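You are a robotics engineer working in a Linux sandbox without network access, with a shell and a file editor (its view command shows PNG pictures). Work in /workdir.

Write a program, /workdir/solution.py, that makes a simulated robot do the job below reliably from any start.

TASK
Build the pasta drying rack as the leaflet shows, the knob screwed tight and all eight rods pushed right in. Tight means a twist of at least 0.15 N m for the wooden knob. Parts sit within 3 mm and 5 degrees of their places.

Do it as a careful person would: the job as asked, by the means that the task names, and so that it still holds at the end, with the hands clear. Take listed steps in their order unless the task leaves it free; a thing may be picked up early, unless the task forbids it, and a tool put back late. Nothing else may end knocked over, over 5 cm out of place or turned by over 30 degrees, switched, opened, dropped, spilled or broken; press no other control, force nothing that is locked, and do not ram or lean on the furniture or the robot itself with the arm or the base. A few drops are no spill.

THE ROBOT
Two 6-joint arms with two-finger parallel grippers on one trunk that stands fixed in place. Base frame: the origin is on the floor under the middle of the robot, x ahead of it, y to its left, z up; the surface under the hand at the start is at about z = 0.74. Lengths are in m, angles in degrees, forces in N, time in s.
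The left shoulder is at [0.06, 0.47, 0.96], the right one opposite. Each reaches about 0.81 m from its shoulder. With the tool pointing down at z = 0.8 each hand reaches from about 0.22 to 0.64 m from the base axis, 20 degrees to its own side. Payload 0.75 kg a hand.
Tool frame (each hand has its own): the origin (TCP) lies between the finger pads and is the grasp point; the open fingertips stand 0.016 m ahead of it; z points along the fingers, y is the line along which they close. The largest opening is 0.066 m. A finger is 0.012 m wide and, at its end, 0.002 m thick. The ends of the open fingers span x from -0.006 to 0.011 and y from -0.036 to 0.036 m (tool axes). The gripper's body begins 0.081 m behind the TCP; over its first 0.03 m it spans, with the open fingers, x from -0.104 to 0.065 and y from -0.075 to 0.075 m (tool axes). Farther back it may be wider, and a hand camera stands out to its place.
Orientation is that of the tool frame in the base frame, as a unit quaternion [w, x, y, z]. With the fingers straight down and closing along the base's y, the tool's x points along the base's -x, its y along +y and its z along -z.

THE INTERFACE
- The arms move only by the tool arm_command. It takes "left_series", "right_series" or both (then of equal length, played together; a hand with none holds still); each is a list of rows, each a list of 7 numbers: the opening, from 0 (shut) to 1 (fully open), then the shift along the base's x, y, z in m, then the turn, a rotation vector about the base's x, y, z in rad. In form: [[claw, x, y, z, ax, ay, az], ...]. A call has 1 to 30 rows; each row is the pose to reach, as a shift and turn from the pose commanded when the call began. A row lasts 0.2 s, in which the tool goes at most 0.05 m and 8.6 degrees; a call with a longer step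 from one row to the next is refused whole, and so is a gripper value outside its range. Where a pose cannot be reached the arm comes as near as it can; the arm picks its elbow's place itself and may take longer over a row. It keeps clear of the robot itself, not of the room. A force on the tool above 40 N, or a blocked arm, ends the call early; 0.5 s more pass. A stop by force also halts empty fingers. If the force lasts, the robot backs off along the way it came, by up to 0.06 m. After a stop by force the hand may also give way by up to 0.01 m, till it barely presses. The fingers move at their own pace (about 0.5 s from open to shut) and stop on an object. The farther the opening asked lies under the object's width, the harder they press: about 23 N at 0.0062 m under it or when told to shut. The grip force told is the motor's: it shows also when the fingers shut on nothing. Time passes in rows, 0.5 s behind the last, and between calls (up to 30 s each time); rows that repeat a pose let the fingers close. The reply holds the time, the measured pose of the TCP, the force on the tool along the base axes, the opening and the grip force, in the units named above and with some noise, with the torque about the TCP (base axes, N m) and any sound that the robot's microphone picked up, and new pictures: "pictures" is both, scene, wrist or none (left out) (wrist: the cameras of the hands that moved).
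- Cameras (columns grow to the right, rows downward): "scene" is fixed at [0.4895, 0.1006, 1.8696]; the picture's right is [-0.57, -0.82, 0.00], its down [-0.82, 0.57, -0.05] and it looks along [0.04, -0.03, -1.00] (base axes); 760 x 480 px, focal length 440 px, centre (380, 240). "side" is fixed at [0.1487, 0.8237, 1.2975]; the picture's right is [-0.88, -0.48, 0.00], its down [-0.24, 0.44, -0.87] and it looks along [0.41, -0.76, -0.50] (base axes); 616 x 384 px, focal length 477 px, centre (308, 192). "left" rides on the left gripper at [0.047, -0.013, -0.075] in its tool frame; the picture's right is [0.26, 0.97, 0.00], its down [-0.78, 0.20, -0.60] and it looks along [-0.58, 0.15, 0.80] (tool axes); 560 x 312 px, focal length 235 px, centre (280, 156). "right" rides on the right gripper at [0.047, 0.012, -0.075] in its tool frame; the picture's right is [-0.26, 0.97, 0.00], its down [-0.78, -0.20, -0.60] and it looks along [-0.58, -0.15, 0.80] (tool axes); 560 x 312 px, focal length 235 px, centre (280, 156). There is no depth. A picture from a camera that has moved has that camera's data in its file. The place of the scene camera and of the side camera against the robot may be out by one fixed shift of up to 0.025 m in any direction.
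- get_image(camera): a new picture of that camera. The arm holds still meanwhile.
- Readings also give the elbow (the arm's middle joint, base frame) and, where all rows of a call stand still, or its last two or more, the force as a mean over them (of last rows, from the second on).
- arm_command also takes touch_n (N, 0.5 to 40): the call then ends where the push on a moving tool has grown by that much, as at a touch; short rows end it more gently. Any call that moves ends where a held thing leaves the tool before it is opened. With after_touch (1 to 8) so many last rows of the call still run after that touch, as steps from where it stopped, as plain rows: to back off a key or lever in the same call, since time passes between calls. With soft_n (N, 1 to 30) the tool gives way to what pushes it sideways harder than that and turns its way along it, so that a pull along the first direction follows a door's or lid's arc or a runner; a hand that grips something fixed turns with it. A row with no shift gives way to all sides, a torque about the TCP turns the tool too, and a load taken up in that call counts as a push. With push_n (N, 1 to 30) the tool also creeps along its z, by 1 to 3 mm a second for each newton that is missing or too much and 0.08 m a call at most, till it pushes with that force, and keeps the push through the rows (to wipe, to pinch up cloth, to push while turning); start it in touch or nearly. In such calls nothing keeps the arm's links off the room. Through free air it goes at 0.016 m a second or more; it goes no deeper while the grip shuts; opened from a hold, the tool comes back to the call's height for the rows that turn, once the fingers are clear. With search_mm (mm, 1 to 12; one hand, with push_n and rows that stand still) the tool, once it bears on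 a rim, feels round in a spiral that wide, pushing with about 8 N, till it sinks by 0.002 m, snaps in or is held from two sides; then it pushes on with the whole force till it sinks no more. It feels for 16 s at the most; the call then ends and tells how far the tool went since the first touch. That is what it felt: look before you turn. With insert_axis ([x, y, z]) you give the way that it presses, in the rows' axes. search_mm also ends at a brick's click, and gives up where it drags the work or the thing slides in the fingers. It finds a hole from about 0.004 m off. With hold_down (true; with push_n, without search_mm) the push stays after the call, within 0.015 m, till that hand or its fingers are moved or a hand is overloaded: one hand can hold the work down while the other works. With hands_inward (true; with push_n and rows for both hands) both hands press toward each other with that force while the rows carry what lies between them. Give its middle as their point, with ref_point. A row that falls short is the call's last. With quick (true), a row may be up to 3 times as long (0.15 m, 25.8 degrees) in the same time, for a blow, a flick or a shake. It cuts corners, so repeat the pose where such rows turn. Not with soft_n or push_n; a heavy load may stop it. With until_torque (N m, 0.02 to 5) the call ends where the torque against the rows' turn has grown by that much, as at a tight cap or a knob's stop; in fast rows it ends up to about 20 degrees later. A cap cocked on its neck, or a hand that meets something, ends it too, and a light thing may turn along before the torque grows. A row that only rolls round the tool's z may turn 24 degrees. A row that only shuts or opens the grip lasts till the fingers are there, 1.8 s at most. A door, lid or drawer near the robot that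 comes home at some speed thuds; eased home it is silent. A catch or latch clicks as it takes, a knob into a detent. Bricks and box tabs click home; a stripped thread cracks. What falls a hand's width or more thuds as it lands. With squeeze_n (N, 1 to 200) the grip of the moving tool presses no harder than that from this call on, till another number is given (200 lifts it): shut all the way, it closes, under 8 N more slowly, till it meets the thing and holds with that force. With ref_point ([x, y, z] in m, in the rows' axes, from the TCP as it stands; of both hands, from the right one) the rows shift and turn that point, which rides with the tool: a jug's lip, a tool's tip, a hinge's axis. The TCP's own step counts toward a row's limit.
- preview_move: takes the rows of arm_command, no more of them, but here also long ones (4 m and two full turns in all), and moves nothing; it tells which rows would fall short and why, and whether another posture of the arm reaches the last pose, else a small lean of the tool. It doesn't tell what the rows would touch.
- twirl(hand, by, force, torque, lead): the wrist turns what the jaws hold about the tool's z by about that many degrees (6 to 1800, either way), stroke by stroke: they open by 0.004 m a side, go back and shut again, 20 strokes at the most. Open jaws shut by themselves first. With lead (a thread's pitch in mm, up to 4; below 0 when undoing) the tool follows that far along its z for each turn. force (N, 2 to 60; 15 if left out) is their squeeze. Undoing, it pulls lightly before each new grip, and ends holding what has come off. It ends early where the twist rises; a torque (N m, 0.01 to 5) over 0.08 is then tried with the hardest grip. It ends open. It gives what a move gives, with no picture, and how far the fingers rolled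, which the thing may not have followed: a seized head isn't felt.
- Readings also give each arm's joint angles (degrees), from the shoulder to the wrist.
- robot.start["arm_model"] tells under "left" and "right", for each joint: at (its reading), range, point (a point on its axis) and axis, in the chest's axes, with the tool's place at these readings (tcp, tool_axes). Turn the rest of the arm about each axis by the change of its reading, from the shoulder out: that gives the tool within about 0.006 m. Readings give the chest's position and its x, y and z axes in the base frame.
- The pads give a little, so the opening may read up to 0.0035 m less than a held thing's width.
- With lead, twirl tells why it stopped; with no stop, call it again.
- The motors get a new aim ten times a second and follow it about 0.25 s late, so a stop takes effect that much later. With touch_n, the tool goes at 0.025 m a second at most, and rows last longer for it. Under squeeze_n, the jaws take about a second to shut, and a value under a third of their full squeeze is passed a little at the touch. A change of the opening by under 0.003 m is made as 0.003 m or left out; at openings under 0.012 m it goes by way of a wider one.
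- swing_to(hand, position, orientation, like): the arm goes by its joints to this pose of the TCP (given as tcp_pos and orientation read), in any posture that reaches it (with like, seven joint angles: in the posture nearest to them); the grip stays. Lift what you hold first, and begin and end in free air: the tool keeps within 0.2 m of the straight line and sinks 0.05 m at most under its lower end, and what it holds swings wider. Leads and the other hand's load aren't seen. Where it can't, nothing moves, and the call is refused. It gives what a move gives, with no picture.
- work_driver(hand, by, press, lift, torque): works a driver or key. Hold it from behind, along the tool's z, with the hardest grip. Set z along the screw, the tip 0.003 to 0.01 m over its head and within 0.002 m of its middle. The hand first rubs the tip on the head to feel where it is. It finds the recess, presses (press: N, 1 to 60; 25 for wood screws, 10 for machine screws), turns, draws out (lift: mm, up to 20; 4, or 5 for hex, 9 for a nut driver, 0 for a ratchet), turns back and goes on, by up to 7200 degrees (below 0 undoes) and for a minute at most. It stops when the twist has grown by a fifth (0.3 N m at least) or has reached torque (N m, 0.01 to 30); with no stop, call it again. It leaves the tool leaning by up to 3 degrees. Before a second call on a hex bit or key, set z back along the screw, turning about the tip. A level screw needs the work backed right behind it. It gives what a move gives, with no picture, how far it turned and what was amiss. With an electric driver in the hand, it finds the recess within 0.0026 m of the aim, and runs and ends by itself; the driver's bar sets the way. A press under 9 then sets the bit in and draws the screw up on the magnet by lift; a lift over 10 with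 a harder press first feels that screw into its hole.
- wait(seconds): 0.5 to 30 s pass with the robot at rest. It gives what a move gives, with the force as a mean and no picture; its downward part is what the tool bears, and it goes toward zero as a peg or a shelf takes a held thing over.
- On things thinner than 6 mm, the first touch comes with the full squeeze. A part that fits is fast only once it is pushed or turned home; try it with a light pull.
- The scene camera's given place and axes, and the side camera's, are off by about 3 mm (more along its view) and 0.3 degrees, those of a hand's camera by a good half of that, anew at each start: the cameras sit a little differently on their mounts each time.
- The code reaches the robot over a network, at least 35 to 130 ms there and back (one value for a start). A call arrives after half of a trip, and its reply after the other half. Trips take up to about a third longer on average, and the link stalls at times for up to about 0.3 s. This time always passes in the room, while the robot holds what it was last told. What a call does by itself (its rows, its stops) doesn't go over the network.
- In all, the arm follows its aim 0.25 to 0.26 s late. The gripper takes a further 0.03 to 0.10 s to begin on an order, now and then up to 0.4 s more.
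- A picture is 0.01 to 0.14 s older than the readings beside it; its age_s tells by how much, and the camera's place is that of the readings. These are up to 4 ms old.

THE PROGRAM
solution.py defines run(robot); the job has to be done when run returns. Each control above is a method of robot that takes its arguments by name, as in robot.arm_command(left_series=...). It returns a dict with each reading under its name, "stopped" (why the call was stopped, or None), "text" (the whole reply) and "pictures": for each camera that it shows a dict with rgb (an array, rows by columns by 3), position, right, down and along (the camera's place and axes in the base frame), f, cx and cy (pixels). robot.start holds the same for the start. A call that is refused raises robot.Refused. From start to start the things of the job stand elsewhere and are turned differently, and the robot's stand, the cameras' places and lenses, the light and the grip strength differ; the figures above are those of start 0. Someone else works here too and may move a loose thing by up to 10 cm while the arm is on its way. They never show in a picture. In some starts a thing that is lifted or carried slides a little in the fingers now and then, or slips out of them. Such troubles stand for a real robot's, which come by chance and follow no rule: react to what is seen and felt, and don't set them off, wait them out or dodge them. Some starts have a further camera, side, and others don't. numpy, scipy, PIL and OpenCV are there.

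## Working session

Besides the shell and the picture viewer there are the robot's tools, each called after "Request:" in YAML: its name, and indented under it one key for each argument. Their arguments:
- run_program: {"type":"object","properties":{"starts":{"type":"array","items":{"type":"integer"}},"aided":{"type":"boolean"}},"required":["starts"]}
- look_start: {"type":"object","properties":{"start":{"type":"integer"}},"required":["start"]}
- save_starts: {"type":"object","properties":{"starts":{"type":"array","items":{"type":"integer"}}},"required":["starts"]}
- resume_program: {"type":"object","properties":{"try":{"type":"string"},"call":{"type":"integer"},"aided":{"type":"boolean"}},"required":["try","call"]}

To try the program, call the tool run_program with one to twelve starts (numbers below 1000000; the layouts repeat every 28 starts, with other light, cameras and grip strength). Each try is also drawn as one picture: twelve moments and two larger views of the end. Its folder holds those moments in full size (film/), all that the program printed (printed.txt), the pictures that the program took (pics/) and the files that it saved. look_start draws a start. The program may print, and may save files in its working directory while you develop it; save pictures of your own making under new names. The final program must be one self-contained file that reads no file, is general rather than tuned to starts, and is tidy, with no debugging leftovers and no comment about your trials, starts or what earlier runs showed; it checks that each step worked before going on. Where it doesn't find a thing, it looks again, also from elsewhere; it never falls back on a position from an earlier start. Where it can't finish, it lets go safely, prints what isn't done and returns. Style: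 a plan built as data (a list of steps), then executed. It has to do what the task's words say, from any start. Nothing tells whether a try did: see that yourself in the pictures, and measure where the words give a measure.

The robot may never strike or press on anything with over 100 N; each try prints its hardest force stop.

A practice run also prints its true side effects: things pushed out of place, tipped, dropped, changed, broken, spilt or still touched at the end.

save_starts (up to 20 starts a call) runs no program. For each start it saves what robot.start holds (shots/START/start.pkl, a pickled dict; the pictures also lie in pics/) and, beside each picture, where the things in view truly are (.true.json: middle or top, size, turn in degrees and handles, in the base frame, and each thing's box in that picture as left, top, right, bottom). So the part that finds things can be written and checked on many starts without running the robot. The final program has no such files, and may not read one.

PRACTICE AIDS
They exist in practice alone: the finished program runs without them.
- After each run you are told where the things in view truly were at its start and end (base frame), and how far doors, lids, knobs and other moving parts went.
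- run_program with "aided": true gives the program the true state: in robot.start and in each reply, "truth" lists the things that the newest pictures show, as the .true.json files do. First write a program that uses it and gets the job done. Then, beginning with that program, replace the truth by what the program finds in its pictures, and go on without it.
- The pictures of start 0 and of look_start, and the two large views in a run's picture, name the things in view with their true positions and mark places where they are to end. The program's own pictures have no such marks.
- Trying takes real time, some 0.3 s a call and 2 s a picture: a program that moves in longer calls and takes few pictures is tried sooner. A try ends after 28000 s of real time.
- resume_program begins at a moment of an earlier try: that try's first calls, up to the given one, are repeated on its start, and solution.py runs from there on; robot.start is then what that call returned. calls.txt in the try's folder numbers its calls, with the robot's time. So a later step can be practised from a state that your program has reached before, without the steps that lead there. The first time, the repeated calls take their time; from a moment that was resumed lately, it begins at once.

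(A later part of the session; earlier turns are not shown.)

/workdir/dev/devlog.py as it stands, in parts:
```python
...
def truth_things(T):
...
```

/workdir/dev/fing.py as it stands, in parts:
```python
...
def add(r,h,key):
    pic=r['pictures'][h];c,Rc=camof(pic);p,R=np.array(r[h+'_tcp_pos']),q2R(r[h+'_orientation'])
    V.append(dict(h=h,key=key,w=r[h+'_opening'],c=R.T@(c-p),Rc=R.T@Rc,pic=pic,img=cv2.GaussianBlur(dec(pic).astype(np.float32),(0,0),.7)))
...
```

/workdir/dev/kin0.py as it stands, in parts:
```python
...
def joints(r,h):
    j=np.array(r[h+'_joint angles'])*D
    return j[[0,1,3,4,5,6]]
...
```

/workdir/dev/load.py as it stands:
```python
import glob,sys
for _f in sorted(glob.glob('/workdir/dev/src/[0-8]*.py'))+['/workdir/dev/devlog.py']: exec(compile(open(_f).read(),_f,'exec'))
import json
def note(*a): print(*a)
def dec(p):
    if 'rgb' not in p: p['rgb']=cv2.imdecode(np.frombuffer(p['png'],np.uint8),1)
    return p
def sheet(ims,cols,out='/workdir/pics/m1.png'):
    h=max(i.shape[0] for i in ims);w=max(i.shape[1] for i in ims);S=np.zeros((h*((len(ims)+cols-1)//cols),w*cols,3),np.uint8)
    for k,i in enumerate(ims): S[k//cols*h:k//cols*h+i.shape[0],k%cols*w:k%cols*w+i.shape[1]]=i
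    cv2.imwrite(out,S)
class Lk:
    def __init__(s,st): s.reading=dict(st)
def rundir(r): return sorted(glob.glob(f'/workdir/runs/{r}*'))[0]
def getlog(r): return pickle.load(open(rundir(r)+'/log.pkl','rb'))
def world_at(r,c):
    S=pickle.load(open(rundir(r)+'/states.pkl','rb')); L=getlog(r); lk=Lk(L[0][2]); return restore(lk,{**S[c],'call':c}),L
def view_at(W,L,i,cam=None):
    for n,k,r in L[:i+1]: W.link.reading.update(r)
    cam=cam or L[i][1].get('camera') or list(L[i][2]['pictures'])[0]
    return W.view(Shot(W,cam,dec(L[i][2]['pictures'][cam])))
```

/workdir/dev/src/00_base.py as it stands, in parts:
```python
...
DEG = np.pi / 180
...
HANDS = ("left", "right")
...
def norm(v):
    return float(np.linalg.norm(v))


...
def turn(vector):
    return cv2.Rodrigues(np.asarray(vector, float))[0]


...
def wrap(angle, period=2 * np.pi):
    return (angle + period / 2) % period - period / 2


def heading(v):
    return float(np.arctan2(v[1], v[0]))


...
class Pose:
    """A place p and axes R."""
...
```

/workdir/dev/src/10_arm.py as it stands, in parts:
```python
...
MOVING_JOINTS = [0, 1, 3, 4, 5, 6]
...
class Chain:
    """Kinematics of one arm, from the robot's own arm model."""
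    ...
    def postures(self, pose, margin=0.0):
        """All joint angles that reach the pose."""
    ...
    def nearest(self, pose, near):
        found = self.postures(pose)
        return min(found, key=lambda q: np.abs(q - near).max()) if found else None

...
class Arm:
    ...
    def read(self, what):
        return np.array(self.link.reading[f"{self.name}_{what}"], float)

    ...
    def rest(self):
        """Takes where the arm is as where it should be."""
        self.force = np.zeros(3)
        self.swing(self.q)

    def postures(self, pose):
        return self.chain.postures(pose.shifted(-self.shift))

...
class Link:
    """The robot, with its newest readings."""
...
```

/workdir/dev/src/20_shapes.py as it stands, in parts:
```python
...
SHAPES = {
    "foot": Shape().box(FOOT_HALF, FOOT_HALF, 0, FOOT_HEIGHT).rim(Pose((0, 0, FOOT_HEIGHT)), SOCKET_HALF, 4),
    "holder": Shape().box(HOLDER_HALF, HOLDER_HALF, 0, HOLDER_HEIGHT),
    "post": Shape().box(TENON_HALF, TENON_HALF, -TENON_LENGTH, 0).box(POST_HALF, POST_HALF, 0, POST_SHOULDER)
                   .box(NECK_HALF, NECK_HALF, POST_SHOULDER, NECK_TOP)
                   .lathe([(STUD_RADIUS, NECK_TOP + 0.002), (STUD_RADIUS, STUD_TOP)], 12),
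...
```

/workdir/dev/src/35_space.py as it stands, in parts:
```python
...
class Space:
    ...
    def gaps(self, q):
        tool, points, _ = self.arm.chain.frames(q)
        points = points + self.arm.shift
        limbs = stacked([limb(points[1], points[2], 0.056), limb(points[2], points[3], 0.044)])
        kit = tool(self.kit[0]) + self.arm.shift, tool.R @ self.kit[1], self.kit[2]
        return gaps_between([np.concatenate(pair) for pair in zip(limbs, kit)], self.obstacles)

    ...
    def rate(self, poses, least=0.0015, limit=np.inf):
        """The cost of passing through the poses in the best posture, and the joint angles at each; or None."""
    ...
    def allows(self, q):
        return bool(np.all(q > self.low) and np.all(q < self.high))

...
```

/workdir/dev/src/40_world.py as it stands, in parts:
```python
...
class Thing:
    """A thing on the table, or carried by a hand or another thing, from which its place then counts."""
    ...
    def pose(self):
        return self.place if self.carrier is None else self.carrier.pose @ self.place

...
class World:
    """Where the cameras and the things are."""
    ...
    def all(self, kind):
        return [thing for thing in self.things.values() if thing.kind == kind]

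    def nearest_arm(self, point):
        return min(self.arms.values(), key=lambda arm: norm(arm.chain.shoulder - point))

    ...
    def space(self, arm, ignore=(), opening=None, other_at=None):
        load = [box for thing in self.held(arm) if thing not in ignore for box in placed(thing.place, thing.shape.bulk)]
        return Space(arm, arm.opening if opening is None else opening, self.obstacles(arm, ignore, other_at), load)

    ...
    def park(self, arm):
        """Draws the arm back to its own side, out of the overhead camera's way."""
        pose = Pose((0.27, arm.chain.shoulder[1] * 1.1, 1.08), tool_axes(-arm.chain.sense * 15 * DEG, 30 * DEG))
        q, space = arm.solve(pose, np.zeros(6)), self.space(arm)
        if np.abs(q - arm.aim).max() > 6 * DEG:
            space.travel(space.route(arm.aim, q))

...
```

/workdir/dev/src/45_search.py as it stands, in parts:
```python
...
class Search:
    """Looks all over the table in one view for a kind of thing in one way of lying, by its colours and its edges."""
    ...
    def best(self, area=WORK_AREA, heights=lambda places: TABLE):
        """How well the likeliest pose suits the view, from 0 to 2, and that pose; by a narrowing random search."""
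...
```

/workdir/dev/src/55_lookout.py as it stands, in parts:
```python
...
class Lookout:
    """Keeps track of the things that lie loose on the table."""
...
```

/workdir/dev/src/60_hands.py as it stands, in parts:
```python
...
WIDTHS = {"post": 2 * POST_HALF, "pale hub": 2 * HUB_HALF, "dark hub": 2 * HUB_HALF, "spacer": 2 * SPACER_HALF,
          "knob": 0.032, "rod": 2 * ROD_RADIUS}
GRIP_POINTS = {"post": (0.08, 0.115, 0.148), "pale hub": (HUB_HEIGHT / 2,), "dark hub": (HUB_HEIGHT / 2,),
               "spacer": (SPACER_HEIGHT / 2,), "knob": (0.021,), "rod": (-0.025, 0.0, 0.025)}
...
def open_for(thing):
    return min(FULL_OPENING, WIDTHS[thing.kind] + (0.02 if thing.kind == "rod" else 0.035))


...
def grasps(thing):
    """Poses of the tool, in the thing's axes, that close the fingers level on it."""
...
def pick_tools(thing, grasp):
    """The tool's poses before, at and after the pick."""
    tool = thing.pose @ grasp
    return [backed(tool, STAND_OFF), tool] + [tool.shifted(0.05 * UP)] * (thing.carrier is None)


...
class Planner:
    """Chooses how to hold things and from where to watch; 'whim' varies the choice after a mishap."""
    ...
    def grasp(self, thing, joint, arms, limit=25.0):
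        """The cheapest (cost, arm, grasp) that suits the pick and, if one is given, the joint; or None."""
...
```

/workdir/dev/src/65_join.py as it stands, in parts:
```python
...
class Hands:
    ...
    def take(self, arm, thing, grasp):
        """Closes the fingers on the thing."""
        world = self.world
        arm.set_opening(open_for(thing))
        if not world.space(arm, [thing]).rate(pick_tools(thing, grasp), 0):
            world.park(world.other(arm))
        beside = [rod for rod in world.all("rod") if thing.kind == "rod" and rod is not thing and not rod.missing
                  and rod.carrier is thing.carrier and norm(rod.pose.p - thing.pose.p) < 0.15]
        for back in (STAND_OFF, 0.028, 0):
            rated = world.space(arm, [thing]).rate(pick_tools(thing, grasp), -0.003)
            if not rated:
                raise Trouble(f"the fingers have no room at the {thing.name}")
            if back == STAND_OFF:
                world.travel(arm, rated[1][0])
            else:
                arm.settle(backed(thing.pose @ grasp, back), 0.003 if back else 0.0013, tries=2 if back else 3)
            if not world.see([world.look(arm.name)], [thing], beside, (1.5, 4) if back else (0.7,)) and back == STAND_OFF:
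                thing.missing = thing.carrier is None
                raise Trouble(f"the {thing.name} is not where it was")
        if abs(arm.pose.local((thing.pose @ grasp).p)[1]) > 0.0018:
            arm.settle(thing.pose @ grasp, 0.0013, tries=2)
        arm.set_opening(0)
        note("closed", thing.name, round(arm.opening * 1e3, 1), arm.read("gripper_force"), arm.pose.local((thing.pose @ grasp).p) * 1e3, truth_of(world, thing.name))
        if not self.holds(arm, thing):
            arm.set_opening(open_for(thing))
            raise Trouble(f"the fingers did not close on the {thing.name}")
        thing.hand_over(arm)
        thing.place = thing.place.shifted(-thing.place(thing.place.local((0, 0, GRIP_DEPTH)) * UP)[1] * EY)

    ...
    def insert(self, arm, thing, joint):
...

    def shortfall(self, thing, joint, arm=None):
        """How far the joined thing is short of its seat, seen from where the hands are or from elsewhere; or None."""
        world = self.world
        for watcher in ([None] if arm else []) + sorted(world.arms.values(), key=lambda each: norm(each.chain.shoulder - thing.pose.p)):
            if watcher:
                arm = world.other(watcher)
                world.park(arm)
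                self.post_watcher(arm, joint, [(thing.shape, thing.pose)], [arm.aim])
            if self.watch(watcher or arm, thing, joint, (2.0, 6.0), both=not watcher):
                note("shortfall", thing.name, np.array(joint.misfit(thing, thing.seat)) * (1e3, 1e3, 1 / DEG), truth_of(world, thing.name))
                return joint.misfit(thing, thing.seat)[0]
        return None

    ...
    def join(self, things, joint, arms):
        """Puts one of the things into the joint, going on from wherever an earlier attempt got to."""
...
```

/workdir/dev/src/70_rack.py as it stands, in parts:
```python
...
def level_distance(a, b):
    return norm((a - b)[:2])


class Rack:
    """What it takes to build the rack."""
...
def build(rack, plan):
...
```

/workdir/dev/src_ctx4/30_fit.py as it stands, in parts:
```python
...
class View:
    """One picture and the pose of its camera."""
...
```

```bash
cd /workdir/dev; cat > dry.py <<'E'
# dry.py a b : whole plan with an ideal robot and perfect perception
from load import *
import types
VERB=len(sys.argv)>3
N=[]
def note(*a):
    N.append(a)
    if VERB and a[0] not in('settle','misfit','enter','pushed','turn','closed','shortfall','dragged','inspect'): print('   ',*a)
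def keep_fit(*a): pass
def checkpoint(*a): pass
def servo_log(*a): pass
def truth_of(*a): return None
Chain.slack=lambda s,q:(np.zeros(6),np.zeros(6))
STIFFNESS=np.full(6,1e9)
class Fake:
    class Refused(Exception): pass
    def __init__(s,st):
        s.start=dict(st); s.r=dict(st); s.t=0; s.calls=0; s.pics=0; s.turned=0
        s.ch={h:Chain(st,h) for h in HANDS}; s.q={h:np.array(st[h+'_joint angles'])[MOVING_JOINTS]*DEG for h in HANDS}; s.g={h:1. for h in HANDS}
    def reply(s,dt):
        s.t+=dt+.6; s.calls+=1; r={'stopped':None,'time_s':s.t}
        for h in HANDS:
            r[h+'_joint angles']=np.insert(s.q[h]/DEG,2,0); r[h+'_tcp_pos']=s.ch[h].pose(s.q[h]).p
            r[h+'_moment']=[0,0,.3 if s.turned>7*2*np.pi else 0]
        return r
    def arm_command(s,**k):
        h=[h for h in HANDS if h+'_series' in k][0]; rows=np.array(k[h+'_series']); P=s.ch[h].pose(s.q[h]); q0=s.q[h]
        for row in rows:
            q=s.ch[h].nearest(Pose(P.p+row[1:4],turn(row[4:])@P.R),s.q[h])
            if q is None or np.abs(q-s.q[h]).max()>1: print('BAD ROW',h,s.q[h]/DEG,q); q=s.q[h] if q is None else q
            s.q[h]=q
        if s.g[h]==0 and np.abs(q0-s.q[h])[:5].max()<.01 and s.W.things['knob'].carrier is s.W.things['post']: s.turned+=abs(q0[5]-s.q[h][5])
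        r=s.reply(.2*len(rows))
        if rows[-1,0]!=s.g[h]:
            s.g[h]=rows[-1,0]; r[h+'_opening']=s.g[h]*.066
            if s.g[h]==0:
                p=s.ch[h].pose(s.q[h])((0,0,.008)); t=min((t for t in s.W.things.values() if t.kind in WIDTHS),key=lambda t:min(norm(t.pose((0,0,z))-p) for z in GRIP_POINTS[t.kind]))
                r[h+'_opening']=WIDTHS[t.kind]-.001 if min(norm(t.pose((0,0,z))-p) for z in GRIP_POINTS[t.kind])<.02 else 0
        return r
    def swing_to(s,hand,position,orientation,like):
        s.q[hand]=np.array(like)[MOVING_JOINTS]*DEG; return s.reply(1.5)
def shoot(s,n): s.link.robot.pics+=1; return types.SimpleNamespace(name=n)
World.shoot=shoot; World.view=lambda s,v:v
def locate(s,views,things,wide=1):
    return types.SimpleNamespace(match={t.name:1 for t in things},seen={t.name:99 for t in things},places={t:t.seat if t.name=='knob' and t.seat and not t.arm else t.place for t in things})
World.locate=locate; Lookout.review=lambda s:None
def dry(k):
    st=pickle.load(open(f'/workdir/shots/{k}/start.pkl','rb')); F=Fake(st); W=World(Link(F)); F.W=W
    TT={}
    for f in glob.glob(f'/workdir/shots/{k}/pics/*.true.json'):
        for t in json.load(open(f))['things']: TT[t['name'],tuple(t['centre'])]=t
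    T=truth_things([t for t in TT.values() if t['name']!='leaflet'])
    def survey(s):
        W.things={n:Thing(n,P) for n,P in T.items() if n in SHAPES or n[:3] in('rod','res')}
        v=View(st['pictures']['scene'],W.overhead); W.things['leaflet']=Thing('leaflet',Search(v,'leaflet').best()[1])
        for a in W.arms.values(): a.rest(); W.park(a)
    Lookout.survey=survey; N.clear(); t0=time.process_time()
    if len(T)<17: print(k,'only',sorted(T)); return
    try: build(Rack(W),PLAN)
    except Exception: print(traceback.format_exc()[-900:])
    print(k,'cpu',round(time.process_time()-t0),'sim',round(F.t),'calls',F.calls,'pics',F.pics,'foot',W.things['foot'].pose.p[:2],[a[3] for a in N if a[0]=='drag'],'fetch',[a[2] for a in N if a[0]=='fetch'],'vant',[a[2] for a in N if a[0]=='vantage'],[str(a[1]) for a in N if a[0]=='TROUBLE'],flush=True)
for k in range(int(sys.argv[1]),int(sys.argv[2])): dry(k)
E
OMP_NUM_THREADS=1 timeout 550 python3 dry.py 0 1 v
```

```text
STEP find the parts 0.0 1
CHECKPOINT find the parts -1
STEP bring the foot within reach 17.8 3
drag left [[0.481, 0.09], [0.44, 0.085], [0.4, 0.081], [0.359, 0.076], [0.319, 0.072]] []
settle 0 [ 0. -0. -0.]
dragged [0.44 0.09 0.74] [-0.03 -0.01 -0.02] None
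dragged [0.4  0.08 0.74] [-0.03 -0.   -0.02] None
dragged [0.36 0.08 0.74] [-0.02 -0.   -0.02] None
dragged [0.32 0.07 0.74] [-0.02 -0.   -0.01] None
CHECKPOINT bring the foot within reach -1
STEP stand the post in the foot 63.400000000000006 3
fetch post 1.9 left [ -0.  -8. 148.] 90
settle 0 [-0.  0. -0.]
settle 0 [ 0.  0. -0.]
closed post 23.0 0.1 [ 0.  0. -0.] None
CHECKPOINT post picked -1
vantage right 0.7
misfit 24.0 0.0 0.0
settle 0 [ 0. -0. -0.]
misfit 4.0 0.0 0.0
enter 1 True -8.0 0.0 0.0 None
pushed 5 [-5.78  3.97  0.86] None
shortfall post [0. 0. 0.] None
CHECKPOINT stand the post in the foot -1
STEP slide the pale hub onto the post 110.39999999999999 4
TROUBLE the pale hub is out of reach
TROUBLE the pale hub is out of reach
TROUBLE the pale hub is out of reach
TROUBLE the pale hub is out of reach
TROUBLE the pale hub is out of reach
TROUBLE the pale hub is out of reach
TROUBLE the pale hub is out of reach
Stopped: the pale hub is out of reach. Not done: slide the pale hub onto the post; slide the spacer onto the post; slide the dark hub onto the post; set the knob on the post; screw the knob tight; push rod 1 into the pale hub; push rod 2 into the pale hub; push rod 3 into the pale hub; push rod 4 into the pale hub; push rod 1 into the dark hub; push rod 2 into the dark hub; push rod 3 into the dark hub; push rod 4 into the dark hub; check the rods.
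0 cpu 4 sim 164 calls 67 pics 12 foot [0.29 0.07] [] fetch [] vant [] []
```

```bash
cd /workdir/dev; sed -i "s/^from load import \*/exec(open('\/workdir\/dev\/load.py').read())/; s/^for k in range(int(sys.argv\[1\])/if __name__=='__main__':\n  for k in range(int(sys.argv[1])/" dry.py; tail -3 dry.py; cat > t9.py <<'E'
exec(open('/workdir/dev/load.py').read())
for k in range(28):
    st=pickle.load(open(f'/workdir/shots/{k}/start.pkl','rb')); W=World(Lk(st)); TT={}
    for f in glob.glob(f'/workdir/shots/{k}/pics/*.true.json'):
        for t in json.load(open(f))['things']: TT[t['name'],tuple(t['centre'])]=t
    T=truth_things([t for t in TT.values() if t['name']!='leaflet'])
    W.things={n:Thing(n,P) for n,P in T.items() if n in SHAPES or n[:3] in('rod','res')}
    P=Planner(W); out=[]
    if k==0: c=W.arms['left'].chain; print(c.upper,c.fore,c.hand,c.crook/DEG,c.low/DEG,c.high/DEG)
    for n in ('post','pale hub','spacer','dark hub','knob'):
        if n not in W.things: out.append(n+' ?'); continue
        t=W.things[n]; g=P.grasp(t,None,W.arms.values(),1e3); a=W.nearest_arm(t.pose.p)
        out.append(f"{n} d={level_distance(t.pose.p,a.chain.shoulder):.2f} off={wrap(t.pose.yaw-heading(t.pose.p-a.chain.shoulder),np.pi/2)/DEG:.0f} "+(f"c={g[0]:.1f} t={180-(t.pose@g[2]).lean/DEG:.0f}" if g else 'NONE'))
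    print(k,' | '.join(out))
E
OMP_NUM_THREADS=1 python3 t9.py
```

```text
    print(k,'cpu',round(time.process_time()-t0),'sim',round(F.t),'calls',F.calls,'pics',F.pics,'foot',W.things['foot'].pose.p[:2],[a[3] for a in N if a[0]=='drag'],'fetch',[a[2] for a in N if a[0]=='fetch'],'vant',[a[2] for a in N if a[0]=='vantage'],[str(a[1]) for a in N if a[0]=='TROUBLE'],flush=True)
if __name__=='__main__':
  for k in range(int(sys.argv[1]),int(sys.argv[2])): dry(k)
0.3058201105225096 0.299980682711404 0.199718076297565 11.235348861064946 [-175. -104.    2. -175. -105. -175.] [175.  70. 178. 175. 126. 175.]
0 post d=0.78 off=-12 c=1.9 t=90 | pale hub d=0.71 off=38 NONE | spacer d=0.51 off=17 c=0.0 t=10 | dark hub d=0.64 off=-36 c=0.0 t=40 | knob d=0.71 off=-7 c=1.6 t=50
1 post d=0.68 off=35 c=0.0 t=60 | pale hub d=0.59 off=16 c=0.0 t=20 | spacer d=0.54 off=-19 c=0.0 t=30 | dark hub d=0.54 off=-2 c=0.0 t=20 | knob d=0.62 off=-13 c=0.0 t=30
2 post d=0.75 off=25 c=0.9 t=80 | pale hub d=0.63 off=-24 c=0.0 t=30 | spacer d=0.59 off=-22 c=0.0 t=20 | dark hub d=0.46 off=-24 c=0.0 t=20 | knob d=0.73 off=-23 c=2.9 t=50
3 post d=0.63 off=27 c=0.0 t=70 | pale hub d=0.54 off=-42 c=0.0 t=30 | spacer d=0.46 off=17 c=0.0 t=30 | dark hub d=0.40 off=19 c=0.0 t=20 | knob d=0.64 off=35 c=0.0 t=30
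4 post d=0.60 off=16 c=0.0 t=80 | pale hub d=0.60 off=12 c=0.0 t=20 | spacer d=0.51 off=14 c=0.0 t=20 | dark hub d=0.68 off=-37 NONE | knob d=0.46 off=33 c=0.0 t=40
5 post d=0.78 off=17 c=2.5 t=90 | pale hub d=0.45 off=41 c=0.0 t=20 | spacer d=0.56 off=-11 c=0.0 t=10 | dark hub d=0.70 off=24 NONE | knob d=0.66 off=-14 c=0.0 t=30
6 post d=0.65 off=-7 c=0.0 t=80 | pale hub d=0.57 off=-7 c=0.0 t=10 | spacer d=0.61 off=28 c=0.0 t=30 | dark hub d=0.61 off=6 c=0.1 t=20 | knob d=0.62 off=45 c=0.0 t=30
7 post d=0.62 off=14 c=0.0 t=80 | pale hub d=0.69 off=29 c=1.0 t=40 | spacer d=0.58 off=-24 c=0.0 t=10 | dark hub d=0.65 off=-40 c=0.2 t=40 | knob d=0.68 off=-6 c=0.4 t=40
8 post d=0.61 off=3 c=0.0 t=30 | pale hub d=0.60 off=36 c=0.0 t=30 | spacer d=0.57 off=6 c=0.0 t=10 | dark hub d=0.60 off=17 c=0.0 t=20 | knob d=0.64 off=20 c=0.0 t=30
9 post d=0.60 off=-22 c=0.0 t=20 | pale hub d=0.70 off=-2 c=1.7 t=40 | spacer d=0.67 off=-37 c=0.5 t=40 | dark hub d=0.69 off=21 NONE | knob d=0.59 off=31 c=0.0 t=20
10 post d=0.73 off=39 c=1.5 t=80 | pale hub d=0.58 off=-26 c=0.0 t=10 | spacer d=0.67 off=-27 c=1.5 t=40 | dark hub d=0.59 off=15 c=0.0 t=20 | knob d=0.58 off=5 c=0.0 t=20
11 post d=0.69 off=29 c=0.0 t=60 | pale hub d=0.65 off=-7 c=0.0 t=30 | spacer d=0.60 off=28 c=0.0 t=20 | dark hub d=0.66 off=14 c=1.0 t=30 | knob d=0.44 off=-34 c=0.0 t=40
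12 post d=0.72 off=31 c=0.0 t=80 | pale hub d=0.60 off=-5 c=0.0 t=20 | spacer d=0.57 off=-16 c=0.0 t=10 | dark hub d=0.69 off=33 NONE | knob d=0.68 off=35 c=0.8 t=30
13 post d=0.60 off=-30 c=0.0 t=60 | pale hub d=0.72 off=-43 NONE | spacer d=0.44 off=-23 c=0.0 t=30 | dark hub d=0.45 off=31 c=0.0 t=10 | knob d=0.73 off=-42 NONE
14 post d=0.66 off=34 c=0.0 t=70 | pale hub d=0.60 off=14 c=0.0 t=20 | spacer d=0.71 off=17 c=2.4 t=40 | dark hub d=0.58 off=31 c=0.0 t=20 | knob d=0.59 off=-24 c=0.0 t=30
15 post d=0.67 off=20 c=0.0 t=40 | pale hub d=0.42 off=2 c=0.0 t=30 | spacer d=0.54 off=-2 c=0.0 t=30 | dark hub d=0.63 off=18 c=0.0 t=30 | knob d=0.51 off=-13 c=0.0 t=20
16 post d=0.62 off=-13 c=0.0 t=80 | pale hub d=0.56 off=-33 c=0.0 t=10 | spacer d=0.65 off=32 c=0.2 t=30 | dark hub d=0.61 off=4 c=0.0 t=20 | knob d=0.70 off=-21 c=0.7 t=40
17 post d=0.75 off=-45 NONE | pale hub d=0.57 off=-45 c=0.0 t=10 | spacer d=0.70 off=-4 c=1.7 t=40 | dark hub d=0.70 off=-30 c=2.5 t=50 | knob d=0.64 off=-4 c=0.0 t=30
18 post d=0.61 off=18 c=0.0 t=30 | pale hub d=0.72 off=39 NONE | spacer d=0.61 off=-18 c=0.0 t=20 | dark hub d=0.57 off=-11 c=0.0 t=10 | knob d=0.38 off=14 c=0.0 t=40
19 post d=0.67 off=-38 c=0.0 t=50 | pale hub d=0.49 off=45 c=0.0 t=20 | spacer d=0.64 off=-17 c=0.0 t=30 | dark hub d=0.43 off=-8 c=0.0 t=30 | knob d=0.59 off=42 c=0.0 t=20
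20 post d=0.63 off=15 c=0.0 t=80 | pale hub d=0.54 off=2 c=0.0 t=0 | spacer d=0.57 off=17 c=0.0 t=10 | dark hub d=0.71 off=24 NONE | knob d=0.63 off=-6 c=0.0 t=30
21 post d=0.65 off=6 c=0.0 t=80 | pale hub d=0.70 off=29 NONE | spacer d=0.49 off=-28 c=0.0 t=30 | dark hub d=0.64 off=0 c=0.0 t=30 | knob d=0.56 off=-34 c=0.0 t=10
22 post d=0.64 off=43 c=0.0 t=60 | pale hub d=0.59 off=0 c=0.0 t=20 | spacer d=0.45 off=19 c=0.0 t=30 | dark hub d=0.48 off=-26 c=0.0 t=10 | knob d=0.69 off=24 c=1.2 t=40
23 post d=0.62 off=29 c=0.0 t=60 | pale hub d=0.70 off=19 c=1.2 t=40 | spacer d=0.56 off=-22 c=0.0 t=10 | dark hub d=0.71 off=-22 c=2.6 t=50 | knob d=0.56 off=6 c=0.0 t=20
24 post d=0.64 off=29 c=0.0 t=60 | pale hub d=0.54 off=-24 c=0.0 t=0 | spacer d=0.64 off=-12 c=0.0 t=30 | dark hub d=0.50 off=-2 c=0.0 t=30 | knob d=0.43 off=-31 c=0.0 t=40
25 post d=0.58 off=26 c=0.0 t=70 | pale hub d=0.64 off=-38 c=0.1 t=40 | spacer d=0.67 off=-30 c=1.9 t=30 | dark hub d=0.63 off=21 c=0.0 t=30 | knob d=0.45 off=-37 c=0.0 t=40
26 post d=0.66 off=-35 c=0.0 t=50 | pale hub d=0.73 off=-30 NONE | spacer d=0.62 off=33 c=0.0 t=30 | dark hub d=0.72 off=35 NONE | knob d=0.43 off=-8 c=0.0 t=40
27 post d=0.67 off=12 c=0.0 t=80 | pale hub d=0.53 off=4 c=0.0 t=20 | spacer d=0.68 off=-38 c=5.0 t=40 | dark hub d=0.51 off=42 c=0.0 t=10 | knob d=0.66 off=-26 c=0.1 t=40
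```

```bash
cd /workdir/dev; cat >> load.py <<'E'
def true_world(k):
    st=pickle.load(open(f'/workdir/shots/{k}/start.pkl','rb')); W=World(Lk(st)); TT={}
    for f in glob.glob(f'/workdir/shots/{k}/pics/*.true.json'):
        for t in json.load(open(f))['things']: TT[t['name'],tuple(t['centre'])]=t
    T=truth_things([t for t in TT.values() if t['name']!='leaflet'])
    W.things={n:Thing(n,P) for n,P in T.items() if n in SHAPES or n[:3] in('rod','res')}
    return W
E
cat > t10.py <<'E'
exec(open('/workdir/dev/load.py').read())
for k,n in ((4,'dark hub'),(9,'dark hub'),(0,'pale hub'),(17,'post'),(13,'knob')):
    W=true_world(k); t=W.things[n]; a=W.nearest_arm(t.pose.p); sp=W.space(a,[t],open_for(t),other_at=[]); print(k,n,t.pose.p)
    for g in grasps(t):
        tools=pick_tools(t,g); qs=[a.postures(T) for T in tools]
        if all(qs):
            for q in qs[1]:
                if q[4]>0: gp=sp.gaps(q); print(round(180-tools[1].lean/DEG),(q/DEG).round(),sp.allows(q),round(gp.min()*1e3,1),gp.argmin(),[len(x) for x in qs],bool(sp.rate(tools))) if gp.min()>-.02 else 0
E
OMP_NUM_THREADS=1 python3 t10.py | head -70
```

```text
4 dark hub [0.67 0.16 0.74]
9 dark hub [0.68 0.15 0.74]
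0 pale hub [0.67 0.11 0.74]
17 post [0.77 0.23 0.77]
13 knob [ 0.74 -0.19  0.74]
50 [ 20.  68.  45.  24.  18. -29.] True 8.7 11 [2, 2, 2] False
60 [  20.   67.   55.   98.    9. -103.] True -4.4 6 [2, 2, 2] False
50 [ 20.  68.  45.  24.  18. 151.] True -3.3 4 [2, 2, 2] False
```

```bash
cd /workdir/dev; sed -i 's/if gp.min()>-.02 else 0//; s/if q\[4\]>0:/if q[4]>0 and g.R[0,0]+g.R[1,0]>0:/' t10.py; OMP_NUM_THREADS=1 python3 t10.py | head -70
```

```text
4 dark hub [0.67 0.16 0.74]
70 [14. 70. 57. 97. 47. 57.] False -58.8 4 [2, 2, 2] False
60 [15. 67. 56. 80. 41. 73.] True -52.9 4 [2, 2, 2] False
50 [17. 66. 51. 59. 41. 93.] True -38.5 4 [2, 2, 2] False
40 [ 19.  68.  42.  39.  47. 113.] True -28.9 3 [2, 2, 2] False
9 dark hub [0.68 0.15 0.74]
80 [  36.   69.   68. -136.   45.  -29.] False -79.9 4 [2, 2, 2] False
70 [  35.   65.   69. -125.   34.  -39.] True -58.8 4 [2, 2, 2] False
60 [  34.   62.   66. -102.   25.  -62.] True -50.5 4 [2, 2, 2] False
50 [  33.   62.   61.  -63.   23. -101.] True -42.3 3 [2, 2, 2] False
40 [  32.   64.   50.  -31.   33. -132.] True -42.3 3 [2, 2, 2] False
0 pale hub [0.67 0.11 0.74]
17 post [0.77 0.23 0.77]
13 knob [ 0.74 -0.19  0.74]
50 [ 20.  68.  45.  24.  18. -29.] True 8.7 11 [2, 2, 2] False
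60 [  20.   67.   55.   98.    9. -103.] True -4.4 6 [2, 2, 2] False
70 [  20.   69.   59.  150.   19. -155.] False -21.3 6 [2, 2, 2] False
```

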